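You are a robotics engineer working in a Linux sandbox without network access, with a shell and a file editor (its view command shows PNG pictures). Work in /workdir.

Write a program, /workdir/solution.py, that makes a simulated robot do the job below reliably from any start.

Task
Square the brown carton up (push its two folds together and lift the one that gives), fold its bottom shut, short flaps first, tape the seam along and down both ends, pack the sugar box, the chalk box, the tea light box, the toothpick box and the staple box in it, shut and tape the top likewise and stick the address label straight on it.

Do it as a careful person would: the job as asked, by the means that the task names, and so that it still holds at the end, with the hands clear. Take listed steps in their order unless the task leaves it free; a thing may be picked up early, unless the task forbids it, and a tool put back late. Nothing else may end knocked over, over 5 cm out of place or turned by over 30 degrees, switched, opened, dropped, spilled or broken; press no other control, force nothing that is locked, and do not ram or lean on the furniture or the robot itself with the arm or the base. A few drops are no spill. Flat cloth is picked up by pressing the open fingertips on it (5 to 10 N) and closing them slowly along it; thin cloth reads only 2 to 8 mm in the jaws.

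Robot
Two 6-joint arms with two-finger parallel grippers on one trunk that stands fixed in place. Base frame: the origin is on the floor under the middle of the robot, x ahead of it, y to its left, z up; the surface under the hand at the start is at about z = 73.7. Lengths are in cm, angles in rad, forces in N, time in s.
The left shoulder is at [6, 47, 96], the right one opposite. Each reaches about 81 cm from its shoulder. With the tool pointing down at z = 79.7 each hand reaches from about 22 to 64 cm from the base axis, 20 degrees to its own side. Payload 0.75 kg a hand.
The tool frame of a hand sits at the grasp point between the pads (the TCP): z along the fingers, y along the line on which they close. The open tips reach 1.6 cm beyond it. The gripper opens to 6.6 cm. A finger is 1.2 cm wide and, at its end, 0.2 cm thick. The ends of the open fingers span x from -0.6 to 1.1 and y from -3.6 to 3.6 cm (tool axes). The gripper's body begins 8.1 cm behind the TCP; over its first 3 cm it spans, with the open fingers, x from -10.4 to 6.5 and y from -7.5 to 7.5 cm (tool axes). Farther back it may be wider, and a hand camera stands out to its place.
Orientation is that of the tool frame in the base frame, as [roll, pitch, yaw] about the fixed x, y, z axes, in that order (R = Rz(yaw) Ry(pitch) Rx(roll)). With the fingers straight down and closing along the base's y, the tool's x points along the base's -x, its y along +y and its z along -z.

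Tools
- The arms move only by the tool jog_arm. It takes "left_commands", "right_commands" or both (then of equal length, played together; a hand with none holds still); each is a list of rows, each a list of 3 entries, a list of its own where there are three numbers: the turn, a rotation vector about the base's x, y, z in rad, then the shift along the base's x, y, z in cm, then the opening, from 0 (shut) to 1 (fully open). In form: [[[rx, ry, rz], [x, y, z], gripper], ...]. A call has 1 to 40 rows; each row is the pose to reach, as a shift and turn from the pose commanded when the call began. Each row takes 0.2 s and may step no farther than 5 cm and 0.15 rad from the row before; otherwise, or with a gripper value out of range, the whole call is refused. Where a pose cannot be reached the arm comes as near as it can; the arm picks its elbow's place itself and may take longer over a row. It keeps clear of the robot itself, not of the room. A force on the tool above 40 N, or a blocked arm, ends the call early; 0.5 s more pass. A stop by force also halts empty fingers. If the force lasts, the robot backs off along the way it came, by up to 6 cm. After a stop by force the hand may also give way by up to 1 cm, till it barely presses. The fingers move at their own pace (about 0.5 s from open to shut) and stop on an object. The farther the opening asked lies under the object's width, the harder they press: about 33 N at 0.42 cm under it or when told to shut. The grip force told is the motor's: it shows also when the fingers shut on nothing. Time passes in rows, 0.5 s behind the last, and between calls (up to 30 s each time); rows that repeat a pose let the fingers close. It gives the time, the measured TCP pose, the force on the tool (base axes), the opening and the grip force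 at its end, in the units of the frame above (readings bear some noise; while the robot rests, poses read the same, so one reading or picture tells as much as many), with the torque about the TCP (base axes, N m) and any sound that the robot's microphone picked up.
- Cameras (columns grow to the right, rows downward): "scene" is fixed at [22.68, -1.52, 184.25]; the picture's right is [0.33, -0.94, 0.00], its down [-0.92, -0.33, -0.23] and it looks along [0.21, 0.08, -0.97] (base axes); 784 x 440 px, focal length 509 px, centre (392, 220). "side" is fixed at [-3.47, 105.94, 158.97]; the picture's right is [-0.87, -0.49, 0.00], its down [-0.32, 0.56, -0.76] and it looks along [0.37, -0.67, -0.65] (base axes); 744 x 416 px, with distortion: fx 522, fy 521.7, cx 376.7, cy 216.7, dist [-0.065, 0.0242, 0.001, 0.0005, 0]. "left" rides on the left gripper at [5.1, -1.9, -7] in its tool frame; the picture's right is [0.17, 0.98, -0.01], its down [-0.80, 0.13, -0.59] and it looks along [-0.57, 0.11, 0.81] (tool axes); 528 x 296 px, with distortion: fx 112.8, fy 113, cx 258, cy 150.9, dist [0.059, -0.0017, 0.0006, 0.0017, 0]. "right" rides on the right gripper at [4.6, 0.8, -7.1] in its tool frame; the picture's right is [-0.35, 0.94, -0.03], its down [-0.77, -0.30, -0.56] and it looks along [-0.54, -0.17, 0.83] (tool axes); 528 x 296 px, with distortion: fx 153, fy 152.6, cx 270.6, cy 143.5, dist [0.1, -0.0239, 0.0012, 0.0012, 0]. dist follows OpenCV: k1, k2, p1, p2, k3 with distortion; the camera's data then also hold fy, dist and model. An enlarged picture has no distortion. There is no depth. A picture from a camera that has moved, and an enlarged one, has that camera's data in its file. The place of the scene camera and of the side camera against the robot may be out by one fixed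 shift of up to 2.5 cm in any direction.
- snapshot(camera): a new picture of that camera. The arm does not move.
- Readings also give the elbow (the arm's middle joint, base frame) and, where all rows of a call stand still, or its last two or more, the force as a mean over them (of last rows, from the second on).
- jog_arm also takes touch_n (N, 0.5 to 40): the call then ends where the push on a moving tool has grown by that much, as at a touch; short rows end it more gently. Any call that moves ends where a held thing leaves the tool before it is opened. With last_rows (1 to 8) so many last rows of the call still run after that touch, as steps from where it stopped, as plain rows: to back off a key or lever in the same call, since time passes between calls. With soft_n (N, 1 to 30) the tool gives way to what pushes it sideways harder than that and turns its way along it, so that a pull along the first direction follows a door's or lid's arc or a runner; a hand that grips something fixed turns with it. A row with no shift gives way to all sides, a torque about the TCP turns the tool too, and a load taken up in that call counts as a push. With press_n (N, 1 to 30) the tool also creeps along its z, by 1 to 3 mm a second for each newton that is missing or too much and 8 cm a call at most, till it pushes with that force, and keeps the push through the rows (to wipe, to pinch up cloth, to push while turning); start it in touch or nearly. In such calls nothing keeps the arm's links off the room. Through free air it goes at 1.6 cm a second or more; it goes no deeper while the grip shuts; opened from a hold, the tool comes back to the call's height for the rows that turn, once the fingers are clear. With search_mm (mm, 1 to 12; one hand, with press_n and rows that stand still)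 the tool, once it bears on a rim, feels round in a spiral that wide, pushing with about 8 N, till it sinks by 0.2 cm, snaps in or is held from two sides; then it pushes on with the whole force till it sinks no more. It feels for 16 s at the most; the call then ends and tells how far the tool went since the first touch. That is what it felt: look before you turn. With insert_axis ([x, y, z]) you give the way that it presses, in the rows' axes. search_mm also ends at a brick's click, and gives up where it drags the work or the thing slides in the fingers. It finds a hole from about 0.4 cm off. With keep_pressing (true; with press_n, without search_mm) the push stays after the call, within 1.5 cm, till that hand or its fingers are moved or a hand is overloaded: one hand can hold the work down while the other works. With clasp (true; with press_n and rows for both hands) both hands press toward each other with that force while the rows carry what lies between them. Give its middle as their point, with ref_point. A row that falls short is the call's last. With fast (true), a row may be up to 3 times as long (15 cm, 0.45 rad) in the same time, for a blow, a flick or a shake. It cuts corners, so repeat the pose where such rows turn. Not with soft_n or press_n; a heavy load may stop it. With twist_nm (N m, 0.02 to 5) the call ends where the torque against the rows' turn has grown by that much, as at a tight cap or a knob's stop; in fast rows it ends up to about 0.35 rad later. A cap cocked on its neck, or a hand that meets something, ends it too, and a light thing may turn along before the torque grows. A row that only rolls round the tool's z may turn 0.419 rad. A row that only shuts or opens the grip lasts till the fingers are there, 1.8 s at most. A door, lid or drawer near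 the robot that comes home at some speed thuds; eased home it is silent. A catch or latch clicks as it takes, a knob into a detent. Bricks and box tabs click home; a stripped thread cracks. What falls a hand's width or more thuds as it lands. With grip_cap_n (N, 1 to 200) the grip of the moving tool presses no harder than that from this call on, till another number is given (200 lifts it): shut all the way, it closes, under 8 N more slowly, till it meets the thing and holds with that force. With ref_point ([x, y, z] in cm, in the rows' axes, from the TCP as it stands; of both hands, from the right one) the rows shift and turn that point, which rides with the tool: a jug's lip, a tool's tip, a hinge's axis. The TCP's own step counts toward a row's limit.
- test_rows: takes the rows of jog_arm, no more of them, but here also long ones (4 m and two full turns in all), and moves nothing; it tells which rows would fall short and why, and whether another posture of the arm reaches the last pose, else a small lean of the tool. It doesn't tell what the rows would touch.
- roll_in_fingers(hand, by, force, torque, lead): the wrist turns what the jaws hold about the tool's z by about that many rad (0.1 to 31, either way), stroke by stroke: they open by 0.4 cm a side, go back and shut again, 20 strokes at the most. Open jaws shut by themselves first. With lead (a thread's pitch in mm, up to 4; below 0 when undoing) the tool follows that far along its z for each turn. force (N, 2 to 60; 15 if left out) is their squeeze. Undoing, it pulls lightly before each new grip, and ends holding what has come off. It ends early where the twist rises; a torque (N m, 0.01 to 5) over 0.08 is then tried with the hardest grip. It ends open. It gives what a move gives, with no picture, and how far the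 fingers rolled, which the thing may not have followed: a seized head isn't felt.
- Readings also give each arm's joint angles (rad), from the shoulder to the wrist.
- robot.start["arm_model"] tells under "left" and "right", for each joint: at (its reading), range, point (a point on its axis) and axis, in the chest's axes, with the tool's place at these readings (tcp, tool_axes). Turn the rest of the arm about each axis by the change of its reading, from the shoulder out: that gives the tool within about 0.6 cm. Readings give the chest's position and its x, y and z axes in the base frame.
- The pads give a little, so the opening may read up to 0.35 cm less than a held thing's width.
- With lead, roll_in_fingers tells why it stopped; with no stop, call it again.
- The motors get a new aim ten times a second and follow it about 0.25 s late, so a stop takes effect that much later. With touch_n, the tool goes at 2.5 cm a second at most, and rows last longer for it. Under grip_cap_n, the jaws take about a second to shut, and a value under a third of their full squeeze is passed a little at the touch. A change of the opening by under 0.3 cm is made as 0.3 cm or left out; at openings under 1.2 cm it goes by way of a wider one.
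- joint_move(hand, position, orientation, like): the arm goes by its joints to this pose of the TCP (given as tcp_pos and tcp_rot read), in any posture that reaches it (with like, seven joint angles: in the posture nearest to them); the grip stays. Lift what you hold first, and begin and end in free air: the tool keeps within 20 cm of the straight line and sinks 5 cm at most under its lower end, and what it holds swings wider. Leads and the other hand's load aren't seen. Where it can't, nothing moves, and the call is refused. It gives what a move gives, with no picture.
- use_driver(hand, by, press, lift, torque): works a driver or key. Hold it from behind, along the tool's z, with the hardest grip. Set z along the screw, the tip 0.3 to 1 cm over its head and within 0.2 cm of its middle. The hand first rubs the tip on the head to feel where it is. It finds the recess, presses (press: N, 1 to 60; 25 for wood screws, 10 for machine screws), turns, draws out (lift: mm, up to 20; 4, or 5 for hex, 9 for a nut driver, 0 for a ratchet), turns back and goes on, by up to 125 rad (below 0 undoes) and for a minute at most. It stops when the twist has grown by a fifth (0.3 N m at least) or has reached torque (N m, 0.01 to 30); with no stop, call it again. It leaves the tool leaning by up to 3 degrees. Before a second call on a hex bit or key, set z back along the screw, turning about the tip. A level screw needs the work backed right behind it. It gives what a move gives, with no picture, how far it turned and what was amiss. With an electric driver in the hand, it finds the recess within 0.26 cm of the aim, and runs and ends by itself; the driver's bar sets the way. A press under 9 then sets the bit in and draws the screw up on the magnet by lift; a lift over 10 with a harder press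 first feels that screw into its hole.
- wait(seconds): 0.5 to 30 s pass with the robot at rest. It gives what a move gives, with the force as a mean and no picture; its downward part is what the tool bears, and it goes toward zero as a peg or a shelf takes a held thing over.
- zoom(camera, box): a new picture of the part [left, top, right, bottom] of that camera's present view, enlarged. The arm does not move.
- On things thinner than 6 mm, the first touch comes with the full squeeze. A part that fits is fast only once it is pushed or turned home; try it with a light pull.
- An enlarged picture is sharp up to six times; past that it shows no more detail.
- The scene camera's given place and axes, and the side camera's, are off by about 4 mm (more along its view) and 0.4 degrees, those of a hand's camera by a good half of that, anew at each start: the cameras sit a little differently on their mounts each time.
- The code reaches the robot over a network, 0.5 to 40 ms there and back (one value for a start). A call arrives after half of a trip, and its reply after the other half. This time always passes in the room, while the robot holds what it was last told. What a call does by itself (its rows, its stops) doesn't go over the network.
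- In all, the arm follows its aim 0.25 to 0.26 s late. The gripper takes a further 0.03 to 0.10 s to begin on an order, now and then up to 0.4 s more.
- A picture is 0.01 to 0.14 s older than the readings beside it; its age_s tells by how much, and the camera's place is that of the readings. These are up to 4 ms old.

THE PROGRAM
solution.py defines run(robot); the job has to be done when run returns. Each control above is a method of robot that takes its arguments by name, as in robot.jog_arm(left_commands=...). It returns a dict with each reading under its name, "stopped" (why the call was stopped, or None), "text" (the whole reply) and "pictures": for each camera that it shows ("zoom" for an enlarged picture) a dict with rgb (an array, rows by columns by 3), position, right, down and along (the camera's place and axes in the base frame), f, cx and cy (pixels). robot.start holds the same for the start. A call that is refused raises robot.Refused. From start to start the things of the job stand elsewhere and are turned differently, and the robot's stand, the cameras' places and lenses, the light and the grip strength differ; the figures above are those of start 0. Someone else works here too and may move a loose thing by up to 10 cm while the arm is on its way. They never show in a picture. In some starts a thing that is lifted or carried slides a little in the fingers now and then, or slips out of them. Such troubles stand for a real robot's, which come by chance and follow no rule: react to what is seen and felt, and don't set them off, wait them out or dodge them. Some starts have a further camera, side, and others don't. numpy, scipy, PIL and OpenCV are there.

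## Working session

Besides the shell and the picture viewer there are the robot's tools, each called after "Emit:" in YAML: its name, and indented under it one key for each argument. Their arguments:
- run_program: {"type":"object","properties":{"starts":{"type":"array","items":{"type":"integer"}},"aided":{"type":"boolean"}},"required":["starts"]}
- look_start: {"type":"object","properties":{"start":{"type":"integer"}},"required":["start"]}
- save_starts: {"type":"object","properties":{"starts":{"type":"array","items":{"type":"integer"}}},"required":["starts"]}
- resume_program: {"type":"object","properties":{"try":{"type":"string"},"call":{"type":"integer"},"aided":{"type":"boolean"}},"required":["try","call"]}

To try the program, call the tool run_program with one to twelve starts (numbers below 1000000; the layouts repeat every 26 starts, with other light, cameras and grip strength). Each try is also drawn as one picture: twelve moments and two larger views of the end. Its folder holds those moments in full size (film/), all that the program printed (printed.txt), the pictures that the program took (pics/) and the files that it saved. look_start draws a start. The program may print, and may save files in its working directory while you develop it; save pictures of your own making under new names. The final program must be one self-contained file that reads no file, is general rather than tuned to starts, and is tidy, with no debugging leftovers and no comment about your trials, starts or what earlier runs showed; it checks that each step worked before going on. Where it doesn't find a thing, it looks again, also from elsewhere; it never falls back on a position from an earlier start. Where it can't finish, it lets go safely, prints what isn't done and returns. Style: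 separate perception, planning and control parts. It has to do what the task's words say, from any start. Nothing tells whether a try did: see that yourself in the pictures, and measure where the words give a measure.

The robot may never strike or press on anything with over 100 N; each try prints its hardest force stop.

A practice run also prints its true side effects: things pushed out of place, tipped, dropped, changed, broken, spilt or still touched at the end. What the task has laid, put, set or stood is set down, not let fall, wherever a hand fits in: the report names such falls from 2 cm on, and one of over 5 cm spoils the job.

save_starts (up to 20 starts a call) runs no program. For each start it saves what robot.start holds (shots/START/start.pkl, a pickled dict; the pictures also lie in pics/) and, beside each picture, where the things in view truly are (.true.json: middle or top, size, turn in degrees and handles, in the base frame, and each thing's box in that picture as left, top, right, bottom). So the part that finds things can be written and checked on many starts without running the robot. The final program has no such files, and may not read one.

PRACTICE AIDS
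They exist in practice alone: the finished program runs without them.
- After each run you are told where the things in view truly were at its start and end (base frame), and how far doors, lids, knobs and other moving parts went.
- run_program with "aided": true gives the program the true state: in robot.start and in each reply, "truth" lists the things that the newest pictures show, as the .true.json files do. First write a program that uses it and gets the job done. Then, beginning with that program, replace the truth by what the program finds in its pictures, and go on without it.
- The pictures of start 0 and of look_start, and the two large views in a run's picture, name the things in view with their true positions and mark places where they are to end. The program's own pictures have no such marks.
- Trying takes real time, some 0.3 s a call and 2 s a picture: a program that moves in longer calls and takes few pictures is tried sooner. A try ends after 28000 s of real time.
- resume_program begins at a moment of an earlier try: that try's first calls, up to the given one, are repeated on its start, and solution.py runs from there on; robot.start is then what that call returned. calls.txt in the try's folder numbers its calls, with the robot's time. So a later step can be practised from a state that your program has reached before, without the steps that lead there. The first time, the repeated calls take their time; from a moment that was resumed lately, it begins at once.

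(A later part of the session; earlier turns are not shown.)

```bash
cd /workdir && wc -l src/*.py exp/spy.py && cat src/56_job_label.py src/58_job_run.py && cat exp/m2.py exp/m3.py dev/b.sh
```

```text
   142 src/00_head.py
    32 src/05_arm.py
    90 src/15_things.py
   368 src/20_sight.py
   333 src/30_plan.py
    34 src/31_plan_pack.py
   117 src/32_plan_tape.py
    37 src/33_plan_label.py
   172 src/40_arms.py
   354 src/50_job.py
   207 src/52_job_tape.py
    58 src/54_job_pack.py
    46 src/56_job_label.py
    40 src/58_job_run.py
   104 exp/spy.py
  2134 total

    def fetch_label(self):
        """Brings the label over the carton. Returns the tool's pose in the label's frame, or None if it isn't in the fingers."""
        arms, work = self.arms, self.work
        self.look_over_table()
        work.label = self.seek("label", lambda view: find_label(view, work.table))
        grip, level = label_grips(work, self.carton)
        path, arms.gap["right"] = peeling(work.label, grip), 3.0
        self.travel(right=path)
        arms.go("right", path[1], speed=8)
        arms.settle("right")
        arms.go("right", path[2], speed=4)
        arms.go("right", gap=0, hold=4, grip_cap_n=200)
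        arms.go("right", path[3:], speed=4)
        over = raised(self.carton @ LABEL_PLACE, 7)
        self.travel(right=[raised(over @ level, 6), raised(over @ level, -6)], load=[apply(inv(level) @ DROOP, LABEL)])
        arms.go("right", over @ level, speed=6)
        arms.settle("right")
        self.see_carton(SHUT)
        seen = fit_label(self.sight.look([apply(over, LABEL)], 4, 0.08), over @ DROOP)
        if seen is None:
            return None
        return inv(place(*seen[:2, 3], over[2, 3], heading(seen[:3, 1]) - 90)) @ over @ level

    def stick_label(self):
        """Lays the label along the seam, holds its far end while the fingers slide out, and presses it down all over."""
        arms = self.arms
        hold = first((T for T in (self.fetch_label() for _ in range(3)) if T is not None), "the label could not be taken")
        label = self.carton @ LABEL_PLACE
        arms.go("right", [label @ pose([x, 0, up]) @ hold for x, up in ((0.4, 3.5), (0, 1.4))], speed=3)
        arms.gap["left"] = 0.0
        self.travel(left=[label @ dabbing(4, 6), label @ dabbing(-5, 0)])
        arms.go("left", label @ dabbing(4, 0), speed=5)
        arms.go("left", push=-8 * Z)
        arms.shift("right", 0.7 * Z, gap=1.5, hold=3, speed=2)
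        arms.go("right", [backed(arms.aim["right"], 4), raised(backed(arms.aim["right"], 5), 6)], speed=3)
        self.park("right")
        for gap in (0.0, 5.0):
            for x in np.linspace(4.6, -4.6, 6):
                arms.go("left", [raised(arms.aim["left"], 1.5), label @ dabbing(x, 1.5)], gap=gap, push=0 * Z, speed=6)
                arms.go("left", label @ dabbing(x, -0.2), push=-10 * Z, speed=4, hold=1)
        arms.shift("left", 6 * Z, push=0 * Z)
        self.park()
        self.see_carton(SHUT)
        seen = fit_label(self.sight.look(self.work.carton, 2, 0.08), label)
        check(seen is not None and abs(wrap(heading(seen[:3, 0]) - heading(self.carton[:3, 1]))) < 5, "the label does not lie straight")

    def shut_bottom(self):
        self.stand_up()
        self.fold_short_flaps(0)
        self.fold_long_flaps(0)

    def tape_bottom(self):
        self.tape_seam()
        self.put_gun(bench_room(self.work.table))
        self.park()

    def fill(self):
        self.lay_down()
        self.stand_up()
        self.splay_near_flap()
        self.pack()

    def shut_top(self):
        self.see_carton((0, 0, -SPLAY, 0))
        self.fold_short_flaps(SPLAY)
        self.fold_long_flaps(SPLAY)

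    def tape_top(self):
        self.tape_seam()
        goal = place(*LABEL_BENCH[:2], self.carton[2, 3], LABEL_BENCH[2])
        self.put_gun(label_room(self.work, self.carton, goal))
        self.park()
        self.see_carton(SHUT)
        self.slide_carton(goal, SHUT)

    def return_gun(self):
        if apart(self.work.gun, self.gun_home) > 2.5:
            self.lift_gun()
            self.lay_gun(gun_spot(self.work, self.gun_home))
        self.park()


STEPS = {"find the things": Job.calibrate, "square the carton up": Job.square_up, "fold the bottom shut": Job.shut_bottom,
         "tape the bottom": Job.tape_bottom, "pack the boxes": Job.fill, "fold the top shut": Job.shut_top,
         "tape the top": Job.tape_top, "stick the label on": Job.stick_label, "put the tape gun back": Job.return_gun}
def steps(j,start=0):
    for n,f in list(STEPS.items())[start:]: f(j); ck(f.__name__)
    t=SPY.truth.get('address label'); keep(j.look_over_table(),'end')
    if t: log('label',apply(inv(j.carton),t['centre']),wrap(t['yaw']-SPY.truth['brown carton']['yaw'],90),t['foot_top_z'])
def main(robot): steps(begin(robot))
def main(robot): steps(begin(robot,('100',590)),7)
#!/bin/bash
# b.sh mainfile : build dev solution from src + spy
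cd /workdir; cat src/*.py exp/spy.py "$@" > solution.py; python3 -m py_compile solution.py
```

```bash
cd /workdir && cat src/00_head.py src/15_things.py src/20_sight.py
```

```text
from functools import lru_cache
from itertools import product

import cv2
import numpy as np
from scipy import ndimage, optimize
from scipy.spatial.transform import Rotation

X, Y, Z = np.eye(3)
HANDS = ("left", "right")
SIDE = {"left": 1, "right": -1}


class Halt(Exception):
    """A step has failed."""


def both(each):
    return {hand: each(hand) for hand in HANDS}


def unit(v):
    v = np.asarray(v, float)
    return v / np.linalg.norm(v, axis=-1, keepdims=True)


def rot(axis, degrees):
    return Rotation.from_rotvec(unit(axis) * np.radians(degrees)).as_matrix()


def rotvec(R):
    return Rotation.from_matrix(R[:3, :3]).as_rotvec()


def pose(p=(0, 0, 0), R=np.eye(3)):
    T = np.eye(4)
    T[:3, :3], T[:3, 3] = R, p
    return T


def nudged(x, y, z, *degrees):
    return pose([x, y, z], Rotation.from_rotvec(np.radians(degrees)).as_matrix())


def inv(T):
    return pose(-T[:3, :3].T @ T[:3, 3], T[:3, :3].T)


def apply(T, points):
    return np.asarray(points, float) @ T[:3, :3].T + T[:3, 3]


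def blend(A, B, s):
    turn = Rotation.from_rotvec(s * rotvec(B[:3, :3] @ A[:3, :3].T)).as_matrix()
    return pose(A[:3, 3] + s * (B[:3, 3] - A[:3, 3]), turn @ A[:3, :3])


def travel_time(A, B, speed, turn):
    return max(np.linalg.norm(B[:3, 3] - A[:3, 3]) / speed, np.degrees(np.linalg.norm(rotvec(B[:3, :3] @ A[:3, :3].T))) / turn)


def apart(A, B):
    return np.linalg.norm(A[:3, 3] - B[:3, 3])


def tool_axes(fingers, bracket):
    """Tool orientation from the way the fingers point and the side on which the camera bracket stands out."""
    z = unit(fingers)
    x = -unit(np.asarray(bracket, float) - z * np.dot(z, bracket))
    return np.column_stack([x, np.cross(z, x), z])


SHOULDER = {"left": np.array([6.0, 47.0, 96.0]), "right": np.array([6.0, -47.0, 96.0])}
MIRROR = {"left": np.array([-1, 1, 1, -1, 1, -1]), "right": np.ones(6)}
UPPER_ARM, FOREARM, HAND_LENGTH = np.array([5.955, 0.0, 30.0]), 30.0, 19.97
JOINT_LOW = np.array([-3.054, -1.815, 0.035, -3.054, -1.832, -3.054])
JOINT_HIGH = np.array([3.054, 1.221, 3.106, 3.054, 2.199, 3.054])
FLANGE = np.array([[0.0, 0, 1], [0, 1, 0], [-1, 0, 0]])


def rx(a):
    return np.array([[1, 0, 0], [0, np.cos(a), -np.sin(a)], [0, np.sin(a), np.cos(a)]])


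def ry(a):
    return np.array([[np.cos(a), 0, np.sin(a)], [0, 1, 0], [-np.sin(a), 0, np.cos(a)]])


def rz(a):
    return np.array([[np.cos(a), -np.sin(a), 0], [np.sin(a), np.cos(a), 0], [0, 0, 1]])


def forward(hand, q):
    """Tool pose, elbow and wrist for six joint angles (signs as on the right arm)."""
    elbow = SHOULDER[hand] + rz(q[0]) @ ry(q[1]) @ UPPER_ARM
    R = rz(q[0]) @ ry(q[1] + q[2] - np.pi / 2)
    wrist = elbow + R[:, 0] * FOREARM
    R = R @ rx(q[3]) @ ry(q[4]) @ rx(q[5])
    return pose(wrist + R[:, 0] * HAND_LENGTH, R @ FLANGE), elbow, wrist


def inverse(hand, T, near=None):
    """Elbow-up joint angles for a tool pose, nearest to a posture; None where it is too far."""
    d = T[:3, 3] - T[:3, 2] * HAND_LENGTH - SHOULDER[hand]
    span, upper = np.linalg.norm(d), np.linalg.norm(UPPER_ARM)
    if not 5 < span < upper + FOREARM:
        return None
    rise = np.arctan2(d[2], np.hypot(d[0], d[1]))
    at_shoulder = np.arccos((upper ** 2 + span ** 2 - FOREARM ** 2) / (2 * upper * span))
    at_wrist = np.arccos((FOREARM ** 2 + span ** 2 - upper ** 2) / (2 * FOREARM * span))
    q0, q1 = np.arctan2(d[1], d[0]), np.arctan2(UPPER_ARM[2], UPPER_ARM[0]) - rise - at_shoulder
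    pitch = at_wrist - rise
    W = (rz(q0) @ ry(pitch)).T @ T[:3, :3] @ FLANGE.T
    q3, q4, q5 = np.arctan2(W[1, 0], -W[2, 0]), np.arccos(np.clip(W[0, 0], -1, 1)), np.arctan2(W[0, 1], W[0, 2])
    q = np.array([q0, q1, pitch - q1 + np.pi / 2, q3, q4, q5])
    if near is None:
        return q
    both = np.array([q, q * [1, 1, 1, 1, -1, 1] + [0, 0, 0, np.pi, 0, np.pi]])
    both = near + (both - near + np.pi) % (2 * np.pi) - np.pi
    return both[np.argmin(np.abs(both - near).sum(axis=1))]


def posture_margin(hand, poses, q):
    """The least room, in rad, that the joints keep from their limits and from a straight wrist along a path."""
    least = np.inf
    for T in poses:
        options = postures(hand, T)
        if not options:
            return -np.inf
        q = q + (options[int(q[4] < 0)] - q + np.pi) % (2 * np.pi) - np.pi
        least = min(least, np.min(q - JOINT_LOW), np.min(JOINT_HIGH - q), abs(q[4]) - 0.1, q[2] - 0.35)
    return least


def postures(hand, T):
    """The joint angles that give a tool pose, with the wrist bent either way."""
    q = inverse(hand, T)
    return [] if q is None else [q, (q * [1, 1, 1, 1, -1, 1] + [0, 0, 0, np.pi, 0, np.pi] + np.pi) % (2 * np.pi) - np.pi]


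def best_margin(hand, poses):
    return max((posture_margin(hand, poses, q) for q in postures(hand, poses[0])), default=-np.inf)


def cos(degrees):
    return np.cos(np.radians(degrees))


def sin(degrees):
    return np.sin(np.radians(degrees))


def place(x, y, z, yaw):
    return pose([x, y, z], rz(np.radians(yaw)))


def heading(direction):
    return np.degrees(np.arctan2(direction[1], direction[0]))


def wrap(degrees, period=360):
    return (degrees + period / 2) % period - period / 2


def block(x, y, z):
    """Corners of a block; a single number stands for a span from minus to plus that number."""
    x, y, z = (span if np.ndim(span) else (-span, span) for span in (x, y, z))
    return np.array([[a, b, c] for a in x for b in y for c in z], float)


def moved(T, solids):
    return [apply(T, solid) for solid in solids]


def drum(centre, radius, z):
    return np.array([[centre[0] + radius * cos(a), centre[1] + radius * sin(a), c] for a in range(0, 360, 15) for c in z])


# Boxes have their frame in their middle, x along their length.
BOXES = {"sugar box": ((10.5, 5.0, 3.6), "orange"), "tea light box": ((8.2, 4.2, 3.4), "red"),
         "toothpick box": ((7.0, 4.8, 3.4), "yellow"), "chalk box": ((8.8, 5.2, 2.2), "green"),
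         "staple box": ((6.6, 4.0, 2.6), "blue")}

# The tape gun has its frame in the handle's middle, x toward the roller and z away from the side plate.
GUN_HEIGHT, ROLLER, ROLLER_RADIUS = 2.9, np.array([23.55, -3.35, 0.0]), 1.15
GUN_HANDLE, GUN_ROLL = block((-6, 6.9), 1.05, 1.6), drum((13.0, 2.5), 5.5, (-2.4, 2.4))
GUN_HUB, GUN_ROLLER = drum((13.0, 2.5), 3.75, (2.4,)), drum(ROLLER, ROLLER_RADIUS, (-2.6, 2.6))
GUN_PLATE = np.array([[x, y, -2.75] for x, y in ((6, -1.2), (6, 1.2), (13, 5.5), (24, -2.3), (24, -4.4))])
GUN_BLOCKS = [block((-6, 6), 1.1, 1.6), block((6, 8), 1.3, 2.9), block((18, 24.7), (-4.5, 1), 2.9),
              *(apply(place(13.0, 2.5, 0, yaw), block(5.4, 2.2, 2.9)) for yaw in range(0, 180, 45))]

# The label's frame is in its middle, x from its free end into the feeder.
LABEL, LABEL_HEIGHT, FEEDER = block(5.7, 3.8, 0.0), 7.55, block((-2.6, 7.7), 6.3, (-7.5, -0.1))

# The carton's frame is in its middle, y along the seam and z toward the flaps that are being worked on.
HALF_WIDTH, HALF_LENGTH, LONG_HINGE, SHORT_HINGE, FLAP, BOARD = 7.5, 10.5, 5.05, 4.65, 7.6, 0.4
LID = LONG_HINGE + BOARD / 2
FOLDED, SHUT = (50, 85, 50, 85), (90, 90, 90, 90)  # angles of the four flaps
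FLAT_CARTON = block(12.7, 17.8, (0.0, 1.3))
FLAT_LAYERS = [block(12.7, (-3, 17.8), (0, 0.4)), block(12.3, (-17.8, -3), (0.25, 0.65)),
               block(12.3, (3, 17.8), (0.6, 1.0)), block(12.7, (-17.8, 3), (0.9, 1.3))]

# The gripper's rail, body, bracket, camera and wrist in the tool frame, and the platform that the arms stand on.
HAND_BODY = [block(1.8, 7.5, (-10, -7.6)), block(3.2, 4, (-10, -7.6)), block((-10.6, 1.5), 2.5, (-14, -10)),
             block((3.9, 6.8), 2.7, (-9, -6.7)), block(3, 3, (-23, -14))]
PLATFORM = block((-20, 17.5), 62, (60, 83.6))


def hand_solids(gap):
    finger = block(1, (0, 1), (-7.6, 1.6)) * np.tile([[3.3, 3.0, 1], [0.85, 0.25, 1]], (4, 1)) + [0.25, gap / 2, 0]
    return [finger, finger * [1, -1, 1], *HAND_BODY]


def arm_solids(hand, q, gap):
    T, elbow, wrist = forward(hand, q)
    links = [apply(pose(elbow, tool_axes(end - elbow, rz(q[0]) @ Y)), block(3.5, 3, (-3, 32))) for end in (SHOULDER[hand], wrist)]
    return moved(T, hand_solids(gap)) + links


def box_corners(name):
    return block(*np.array(BOXES[name][0]) / 2)


def carton_panels(upper=(0, 0, 0, 0), lower=True, shear=0.0):
    """Walls and flaps of the opened carton. upper: how far the flaps at +x, +y, -x and -y are folded in, in degrees."""
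    panels = []
    for side, angle in enumerate(upper):
        out, half, hinge = (HALF_LENGTH, HALF_WIDTH, SHORT_HINGE) if side % 2 else (HALF_WIDTH, HALF_LENGTH, LONG_HINGE)
        wall = block((out, out + BOARD), half + BOARD / 2, (-hinge - FLAP * lower, hinge))
        flap = apply(pose([out, 0, hinge], ry(-np.radians(angle))), block((0, BOARD), half - 0.3, (0, FLAP)))
        panels += [panel @ rz(side * np.pi / 2).T @ [[cos(shear), sin(shear), 0], [0, 1, 0], [0, 0, 1]] for panel in (wall, flap)]
    return panels


HUES = {"red": (-14, 14), "orange": (17, 36), "yellow": (35, 60), "green": (85, 160), "blue": (200, 240)}


def ramp(values, low, high):
    return np.clip((values - low) / (high - low), 0, 1).astype(np.float32)


class Camera:
    def __init__(self, picture, correction):
        self.position = apply(correction, picture["position"])
        self.axes = np.array([picture["right"], picture["down"], picture["along"]]) @ correction[:3, :3].T
        self.focal, self.centre = picture["f"], np.array([picture["cx"], picture["cy"]]) - 0.5

    def project(self, points):
        seen = (np.asarray(points) - self.position) @ self.axes.T
        return self.centre + self.focal * seen[..., :2] / np.maximum(seen[..., 2:], 1)

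    def on_level(self, pixels, z):
        """The points at a height that show at these pixels."""
        rays = (np.asarray(pixels) - self.centre) / self.focal @ self.axes[:2] + self.axes[2]
        return self.position + rays * (z - self.position[2]) / rays[..., 2:]


class View(Camera):
    """A picture with its camera, each pixel graded by how much it looks like each colour of the workplace."""

    def __init__(self, picture, correction=pose(), grey=None):
        super().__init__(picture, correction)
        self.rgb = cv2.GaussianBlur(picture["rgb"].astype(np.float32), (0, 0), 0.7)
        self.shape = self.rgb.shape[:2]
        self.open = picture["rgb"].any(axis=2).astype(np.float32)
        self.grey = self.table_grey() if grey is None else grey
        hue, depth, light = cv2.split(cv2.cvtColor(self.rgb / self.grey, cv2.COLOR_RGB2HSV))

        def tint(low, high, least, strength=depth):
            return ramp(np.abs(wrap(hue - (low + high) / 2)), (high - low) / 2 + 3, (high - low) / 2 - 1) \
                * ramp(strength, least - 0.06, least + 0.06) * ramp(light, 0.2, 0.35)

        pale, under_glare = ramp(depth, 0.29, 0.19), depth * np.maximum(light, 1)
        self.light = light
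        self.tinge = {name: tint(*span, 0.22, under_glare) for name, span in HUES.items()}
        self.colour = {"red": tint(*HUES["red"], 0.35, under_glare), "amber": tint(17, 58, 0.54), "brown": tint(19, 44, 0.25, under_glare),
                       "white": pale * ramp(light, 1.2, 1.45), "dark": ramp(depth, 0.35, 0.25) * ramp(light, 0.75, 0.6),
                       "table": pale * ramp(light, 0.6, 0.78) * ramp(light, 1.45, 1.2)}

    def table_grey(self):
        """The colour of the table top, which fills most of the space in front of the robot."""
        points = np.array([[x, y, 74.0] for x in range(28, 70) for y in range(-55, 55)])
        points = points[(points - self.position) @ self.axes[2] > 1]
        points = points[np.linalg.norm(points - self.position, axis=1) < 15 + 2 * (self.position[2] - 74)]
        columns, rows = self.project(points).round().astype(int).T
        shown = (columns >= 0) & (columns < self.shape[1]) & (rows >= 0) & (rows < self.shape[0])
        pixels = self.rgb[rows[shown], columns[shown]] if shown.sum() > 30 else self.rgb.reshape(-1, 3)
        depth = np.ptp(pixels, axis=1) / (pixels.max(axis=1) + 1)
        pixels = pixels[depth <= max(0.25, np.percentile(depth, 10))] + 0.5
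        light = pixels.mean(axis=1)
        grey = np.median(pixels[(light >= np.percentile(light, 40)) & (light <= np.percentile(light, 80))], axis=0)
        for _ in range(2):
            off = np.maximum(np.ptp(pixels / grey, axis=1) / 0.2, np.abs((pixels / grey).mean(axis=1) - 1) / 0.3)
            grey = np.median(pixels[off <= max(1, off.min())], axis=0)
        return grey

    def paint(self, solids):
        """The pixels that convex solids cover."""
        mask = np.zeros(self.shape, np.uint8)
        for solid in solids:
            cv2.fillConvexPoly(mask, cv2.convexHull(np.round(self.project(solid) * 16).astype(np.int32)), 1, shift=4)
        return mask

    def hide(self, solids, margin=0.7):
        """Marks what lies behind these solids as unseen."""
        self.open = self.open * (1 - self.paint([(solid[:, None] + block(*[margin] * 3)).reshape(-1, 3) for solid in solids]))
        return self

    def share(self, grades, solids):
        return cv2.mean(grades, self.paint(solids))[0]

    def total(self, grades, solids):
        mask = self.paint(solids)
        return cv2.mean(grades, mask)[0] * cv2.countNonZero(mask)

    def plan(self, grades, z):
        """The grades as seen straight from above, on the cells of the table plan."""
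        pixels = self.project(np.dstack([PLAN, np.full(PLAN.shape[:2], z)])).astype(np.float32)
        return cv2.remap(grades, pixels[..., 0], pixels[..., 1], cv2.INTER_LINEAR)


CELL = 0.25
PLAN = np.dstack(np.meshgrid(np.arange(10, 90, CELL), np.arange(-80, 80, CELL)))


def outline_mask(solids, origin=PLAN[0, 0], shape=PLAN.shape[:2]):
    """The cells of a plan that convex solids cover."""
    mask = np.zeros(shape, np.uint8)
    for solid in solids:
        cv2.fillConvexPoly(mask, cv2.convexHull(np.round((solid[:, :2] - origin) / CELL * 16).astype(np.int32)), 1, shift=4)
    return mask


def stencil(solids, yaw):
    """The turned outline of solids round the middle cell of a small plan."""
    cells = int(np.linalg.norm(np.vstack(solids)[:, :2], axis=1).max() / CELL) + 2
    turned = [solid @ rz(np.radians(yaw)).T for solid in solids]
    return outline_mask(turned, -cells * CELL, (2 * cells + 1,) * 2).astype(np.float32)


def coverage(plan, solids, yaw):
    """For each cell, the mean of a plan under the solids if they stood there."""
    kernel = stencil(solids, yaw)
    return cv2.filter2D(plan, -1, kernel / kernel.sum(), borderType=cv2.BORDER_CONSTANT)


def search(parts, yaws):
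    """The match, place and yaw at which all parts of a thing, each a plan of its colour and solids, match best."""
    found = []
    for yaw in yaws:
        match = np.prod([np.maximum(coverage(plan, solids, yaw), 0) for plan, solids in parts], axis=0)
        cell = np.unravel_index(match.argmax(), match.shape)
        found.append((match[cell] ** (1 / len(parts)), *PLAN[cell], yaw))
    return max(found)


def climb(score, start, steps, rounds=2):
    """The numbers near the start that give the highest score."""
    best, steps = np.array(start, float), np.array(steps, float)
    for lap in range(rounds):
        simplex = np.vstack([np.zeros(len(best)), np.eye(len(best)) * (-0.5) ** lap])
        best = best + steps * optimize.minimize(lambda u: -score(*(best + u * steps)), simplex[0], method="Nelder-Mead",
                                                options={"initial_simplex": simplex, "xatol": 0.03, "fatol": np.inf}).x
    return best


def trace(view, own, other, solids, reach):
    """Finds the edge between two grades along the outline of solids, within so many cm.

    Returns a function that tells, for the same solids placed elsewhere, by how many cm their outline misses it.
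    """
    corners, first, samples, normals = np.vstack(solids), 0, [], []
    pixels, mask, each = view.project(corners), view.paint(solids), np.eye(len(corners))
    for solid in solids:
        hull = first + cv2.convexHull(view.project(solid).astype(np.float32), returnPoints=False)[:, 0]
        for a, b in zip(hull, np.roll(hull, -1)):
            count = int(np.linalg.norm(corners[b] - corners[a]) / 0.5 + 0.5)
            samples += [each[a] + (each[b] - each[a]) * (i + 0.5) / count for i in range(count)]
            normals += [unit((pixels[b] - pixels[a])[::-1] * [1, -1])] * count
        first += len(solid)
    samples, normals, steps = np.array(samples), np.array(normals), np.linspace(-1.3, 1.3, 53)
    points, scale = view.project(samples @ corners), view.focal / np.maximum((samples @ corners - view.position) @ view.axes[2], 1)
    span = np.maximum(reach * scale, 5)

    def read(grades, offsets):
        where = (points[:, None] + offsets[..., None] * normals[:, None]).astype(np.float32)
        return cv2.remap(grades, where[..., 0], where[..., 1], cv2.INTER_LINEAR)

    inside, outside = (read(grades, span[:, None] * steps) * read(view.open, span[:, None] * steps) for grades in (own, other))
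    step = ndimage.uniform_filter1d(inside, 6)[:, 3:-9] * ndimage.uniform_filter1d(outside, 6)[:, 10:-2]
    best = (step * (1 - 0.3 * np.abs(steps[6:-6]))).argmax(axis=1)
    sure = (step.max(axis=1) > 0.3) & (read(mask, np.full((len(points), 1), 1.6))[:, 0] == 0)
    edge = points + (span * steps[6:-6][best])[:, None] * normals
    return lambda placed: (np.sum((view.project(samples @ np.vstack(placed)) - edge) * normals, axis=1) / scale)[sure]


def align(sightings, spread, reaches=(2.0, 1.0, 0.5)):
    """The numbers, each likely within its spread, for which outlines best follow the edges in the pictures.

    Each sighting is a view, the grades of a thing and of its background, and a function from the numbers to solids.
    Also returns how many cm of outline agree.
    """
    numbers, spread = np.zeros(len(spread)), np.asarray(spread, float)
    for reach in reaches:
        traces = [(trace(view, own, other, model(*numbers), reach), model) for view, own, other, model in sightings]

        def misses(trial):
            return np.concatenate([miss(model(*trial)) for miss, model in traces])

        def costs(trial):
            miss = misses(trial) / (0.3 * reach)
            return np.concatenate([np.sign(miss) * np.sqrt(np.log1p(miss ** 2)), 2 * trial / spread])

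        numbers = optimize.least_squares(costs, numbers, x_scale=spread, xtol=1e-3, ftol=1e-4).x
    return numbers, 0.5 * np.sum(np.abs(misses(numbers)) < 0.25)


def rim(x, y, width):
    """Four strips along the inside of a rectangle's edge."""
    return [block((s * x, s * (x - width)), y, 0) for s in (1, -1)] + [block(x, (s * y, s * (y - width)), 0) for s in (1, -1)]


def find_box(view, name, table, top):
    """The pose of a box on the part of the plan marked in top: a white panel in a frame of the box's colour."""
    (length, width, height), colour = BOXES[name]
    own, white = (view.plan(grades, table + height) * top for grades in (view.tinge[colour], view.colour["white"]))
    match, x, y, yaw = search([(own, rim(length / 2, width / 2, 0.5)), (white, [block(length / 2 - 0.8, width / 2 - 0.8, 0)]),
                               (1 - np.maximum(own, white), rim(length / 2 + 2, width / 2 + 2, 1))], range(0, 180, 10))
    return fit_box(view, name, place(x, y, table + height / 2, yaw)) if match > 0.42 else None


def fit_box(view, name, guess):
    own = view.tinge[BOXES[name][1]]
    grades, corners = 2 * own + 1.5 * view.colour["white"] + view.colour["dark"] - 1, box_corners(name)

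    def T(x, y, yaw):
        return pose(guess[:3, 3] + [x, y, 0], rz(np.radians(yaw)) @ guess[:3, :3])

    found = T(*climb(lambda *p: view.total(grades, [apply(T(*p), corners)]), [0, 0, 0], [0.6, 0.6, 6]))
    return found if view.share(own, [apply(found, corners)]) > 0.08 and view.share(grades, [apply(found, corners)]) > 0.2 else None


def find_flat_carton(view, table, depth=0.001):
    plan = view.plan(view.colour["brown"] * (1 - view.colour["amber"]) * ramp(view.light, 0.6, 0.8), table + 1)
    match, x, y, yaw = search([(plan, [FLAT_CARTON]), (1 - plan, rim(15, 20.5, 2))], range(-90, 90, 5))
    return fit_flat_carton(view, place(x, y, table, yaw), depth) if match > 0.7 else None


def card_sighting(view, model):
    return view, view.colour["brown"], (1 - view.colour["brown"]) * ramp(view.light, 0.45, 0.65), model


def fit_flat_carton(view, guess, depth):
    """The flat carton's pose. Its size in the picture may tell its distance to be off by about depth."""
    ray = unit(guess[:3, 3] - view.position)

    def T(x, y, yaw, farther):
        return pose(farther * ray) @ guess @ place(x, y, 0, yaw)

    found, agreed = align([card_sighting(view, lambda *p: moved(T(*p), FLAT_LAYERS))], [3, 3, 8, depth])
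    return T(*found) if agreed > 50 else None


def fit_carton(view, guess, shape, spread=()):
    """The pose of the opened carton near a guess, and the further numbers that its shape takes. None if it isn't there."""
    rest, grades = [0] * len(spread), (2 * view.colour["brown"] - view.colour["amber"] - 1) * view.open
    solids = shape(*rest)
    x, y, yaw = climb(lambda x, y, yaw: view.total(grades, moved(guess @ place(x, y, 0, yaw), solids)), [0, 0, 0], [3, 3, 8], 1)
    guess = guess @ place(x, y, 0, yaw)
    sighting = card_sighting(view, lambda x, y, yaw, *more: moved(guess @ place(x, y, 0, yaw), shape(*more)))
    (x, y, yaw, *more), agreed = align([sighting], [2, 2, 6, *spread])
    found = guess @ place(x, y, 0, yaw)
    return (found, more) if agreed > 25 and view.total(grades - 0.6 * view.open, moved(found, shape(*more))) > 0 else None


def fit_arm(hand, looks, flat):
    """The errors of an arm's joint zeros, base and camera mount, from its postures and views of the flat carton."""
    def errors(*p):
        return np.radians(p[:6]), pose(SHOULDER[hand]) @ nudged(*p[6:12]) @ pose(-SHOULDER[hand]), nudged(*p[12:])

    def model(q):
        def solids(*p):
            zero, base, mount = errors(*p)
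            return moved(forward(hand, q)[0] @ inv(base @ forward(hand, q + zero)[0] @ mount) @ flat, FLAT_LAYERS)
        return solids

    spread = [1.5, 1.5, 1.5, 4, 2, 4] + [2] * 3 + [0.5] * 3 + [0.2] * 3 + [0.3] * 3
    found, agreed = align([card_sighting(view, model(q)) for q, view in looks], spread, (5, 3, 1.5, 0.7, 0.5))
    return errors(*found) if agreed > 45 * len(looks) else None


def find_gun(view, table):
    red, amber = (view.plan(view.colour[kind], table + 5) for kind in ("red", "amber"))
    match, x, y, yaw = search([(red, [GUN_HANDLE]), (red, [GUN_HUB]), (np.maximum(red, amber), [GUN_ROLL])], range(-180, 180, 6))
    return fit_lying_gun(view, place(x, y, table + GUN_HEIGHT, yaw)) if match > 0.6 else None


def gun_match(view):
    """A function that tells how well the picture shows the tape gun at a pose."""
    red = 2 * view.colour["red"] + view.colour["dark"] - 1
    roll = red + 2 * view.colour["amber"]
    return lambda T: 2 * view.total(red, [apply(T, GUN_HANDLE)]) + view.total(roll, [apply(T, GUN_ROLL)])


def fit_lying_gun(view, guess):
    match, middle = gun_match(view), pose([9, 0, 0])

    def T(x, y, yaw):
        return guess @ middle @ place(x, y, 0, yaw) @ inv(middle)

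    found = T(*climb(lambda *p: match(T(*p)), [0, 0, 0], [0.6, 0.6, 4]))
    return found if view.share(view.colour["red"], moved(found, [GUN_HANDLE, GUN_HUB])) > 0.6 else None


def fit_held_gun(view, tool, hold):
    """The tool's pose in the frame of the gun, which may have swung and slid in the fingers. None if it isn't seen."""
    red = (2 * view.colour["red"] - 0.7) * view.open
    tape = red + (2 * view.colour["amber"] + 0.3 * view.colour["brown"]) * view.open
    per_cm = view.focal / np.linalg.norm(tool[:3, 3] - view.position)

    def held(swing, twist, along, deeper):
        return pose(hold[:3, 3] + [0.7 * along, 0, 0.3 * deeper], rot(Y, 12 * swing) @ rot(Z, twist) @ hold[:3, :3])

    def match(*slip):
        gun = tool @ inv(held(*slip))
        plated = apply(inv(gun), view.position)[2] < 0
        shown = 1 - plated * view.paint([apply(gun, GUN_PLATE)])
        return (view.total(red, [apply(gun, GUN_HANDLE)]) + view.total(tape * shown, moved(gun, [GUN_ROLL, GUN_ROLLER]))) / per_cm ** 2

    start = max(([swing, 0, 0, 0] for swing in np.arange(-3, 2.1, 0.5)), key=lambda slip: match(*slip))
    slip = climb(lambda *slip: match(*slip) - 0.5 * np.dot(slip, slip), start, [0.3, 0.5, 0.5, 0.5])
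    return held(*slip) if match(*slip) > 20 else None


def find_label(view, table):
    white, dark = (view.plan(view.colour[kind], table + LABEL_HEIGHT) for kind in ("white", "dark"))
    beside = [block((-2, 7), (4.3 * s, 5.8 * s), 0) for s in (1, -1)] + [block((6.2, 7.3), 5, 0)]
    match, x, y, yaw = search([(white, [LABEL]), (dark, beside)], range(-84, 90, 6))
    return fit_label(view, place(x, y, table + LABEL_HEIGHT, yaw)) if match > 0.55 else None


def fit_label(view, guess):
    grades = 2 * view.colour["white"] - 0.7
    x, y, yaw = climb(lambda x, y, yaw: view.total(grades, [apply(guess @ place(x, y, 0, yaw), LABEL)]), [0, 0, 0], [0.6, 0.6, 4])
    found = guess @ place(x, y, 0, yaw)
    return found if view.share(view.colour["white"], [apply(found, LABEL)]) > 0.4 else None


def largest_patch(mask):
    parts = ndimage.label(cv2.morphologyEx(mask.astype(np.uint8), cv2.MORPH_OPEN, np.ones((7, 7))))[0]
    return PLAN[parts == np.bincount(parts[parts > 0], minlength=2)[1:].argmax() + 1]


def find_table(view, table):
    """The cells of the plan that lie on the table top."""
    return outline_mask([largest_patch((view.plan(view.colour["table"] * (view.light > 0.75), table) > 0.5) & (PLAN[..., 0] > 18))])


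def find_sign(view, table, top):
    """A block over the instruction sign, if one stands at the back of the table."""
    white = ndimage.binary_fill_holes(view.plan(view.colour["white"], table) * top * (PLAN[..., 0] > 55) > 0.3)
    cells = largest_patch(white).astype(np.float32)
    if len(cells) * CELL ** 2 < 80:
        return []
    yaw = wrap(cv2.minAreaRect(cells)[2], 90)
    back, along = (cells @ rz(np.radians(yaw))[:2, :2]).T
    foot = along[back < back.min() + 3]
    return [apply(place(0, 0, table, yaw) @ pose(back.min() * X, rot(Y, 22)), block((0, 8), (foot.min(), foot.max()), (0, 26)))]


class Sight:
    """Takes the pictures."""

    def __init__(self, robot, arms):
        self.robot, self.arms, self.picture, self.correction = robot, arms, robot.start["pictures"]["scene"], pose()
        self.grey = View(self.picture).grey
        self.frames = both(lambda hand: [0, 0, *robot.start["pictures"][hand]["rgb"].shape[1::-1]])

    def from_hand(self, hand):
        return View(self.robot.zoom(camera=hand, box=self.frames[hand])["pictures"]["zoom"], self.arms.camera_correction(hand))

    def look(self, points, margin=5.0, detail=0.12):
        """A scene view of the points and a margin, with so many cm to a pixel at most, pieced together if need be."""
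        camera, size = Camera(self.picture, self.correction), np.array(self.picture["rgb"].shape[1::-1])
        points = np.vstack(points)
        per_cm, pixels = camera.focal / np.linalg.norm(points.mean(axis=0) - camera.position), camera.project(points)
        low = np.clip(pixels.min(axis=0) - margin * per_cm, 0, size - 20)
        high = np.clip(pixels.max(axis=0) + margin * per_cm, low + 20, size)
        scale = np.clip(max(1 / (per_cm * detail), np.min(size / (high - low + 5))), 1, 6)
        tile, extent = np.round(size / scale), tuple(np.ceil((high - low) * scale).astype(int).tolist())
        centre = (camera.centre + 0.5 - low) * scale
        whole = dict(self.picture, rgb=np.zeros((*extent[::-1], 3), np.uint8), f=camera.focal * scale, cx=centre[0], cy=centre[1])
        counts = np.ceil((high - low) / (tile - 3)).astype(int)
        for index in np.ndindex(*counts):
            corner = np.clip(np.round(low + (high - low) * (np.array(index) + 0.5) / counts - tile / 2), 0, size - tile)
            part = self.robot.zoom(camera="scene", box=[int(edge) for edge in (*corner, *(corner + tile))])["pictures"]["zoom"]
            k = whole["f"] / part["f"]
            onto = [[k, 0, whole["cx"] - 0.5 - k * (part["cx"] - 0.5)], [0, k, whole["cy"] - 0.5 - k * (part["cy"] - 0.5)]]
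            cv2.warpAffine(np.ascontiguousarray(part["rgb"]), np.array(onto), extent, whole["rgb"], borderMode=cv2.BORDER_TRANSPARENT)
        return View(whole, self.correction, self.grey).hide(self.arms.solids())
```

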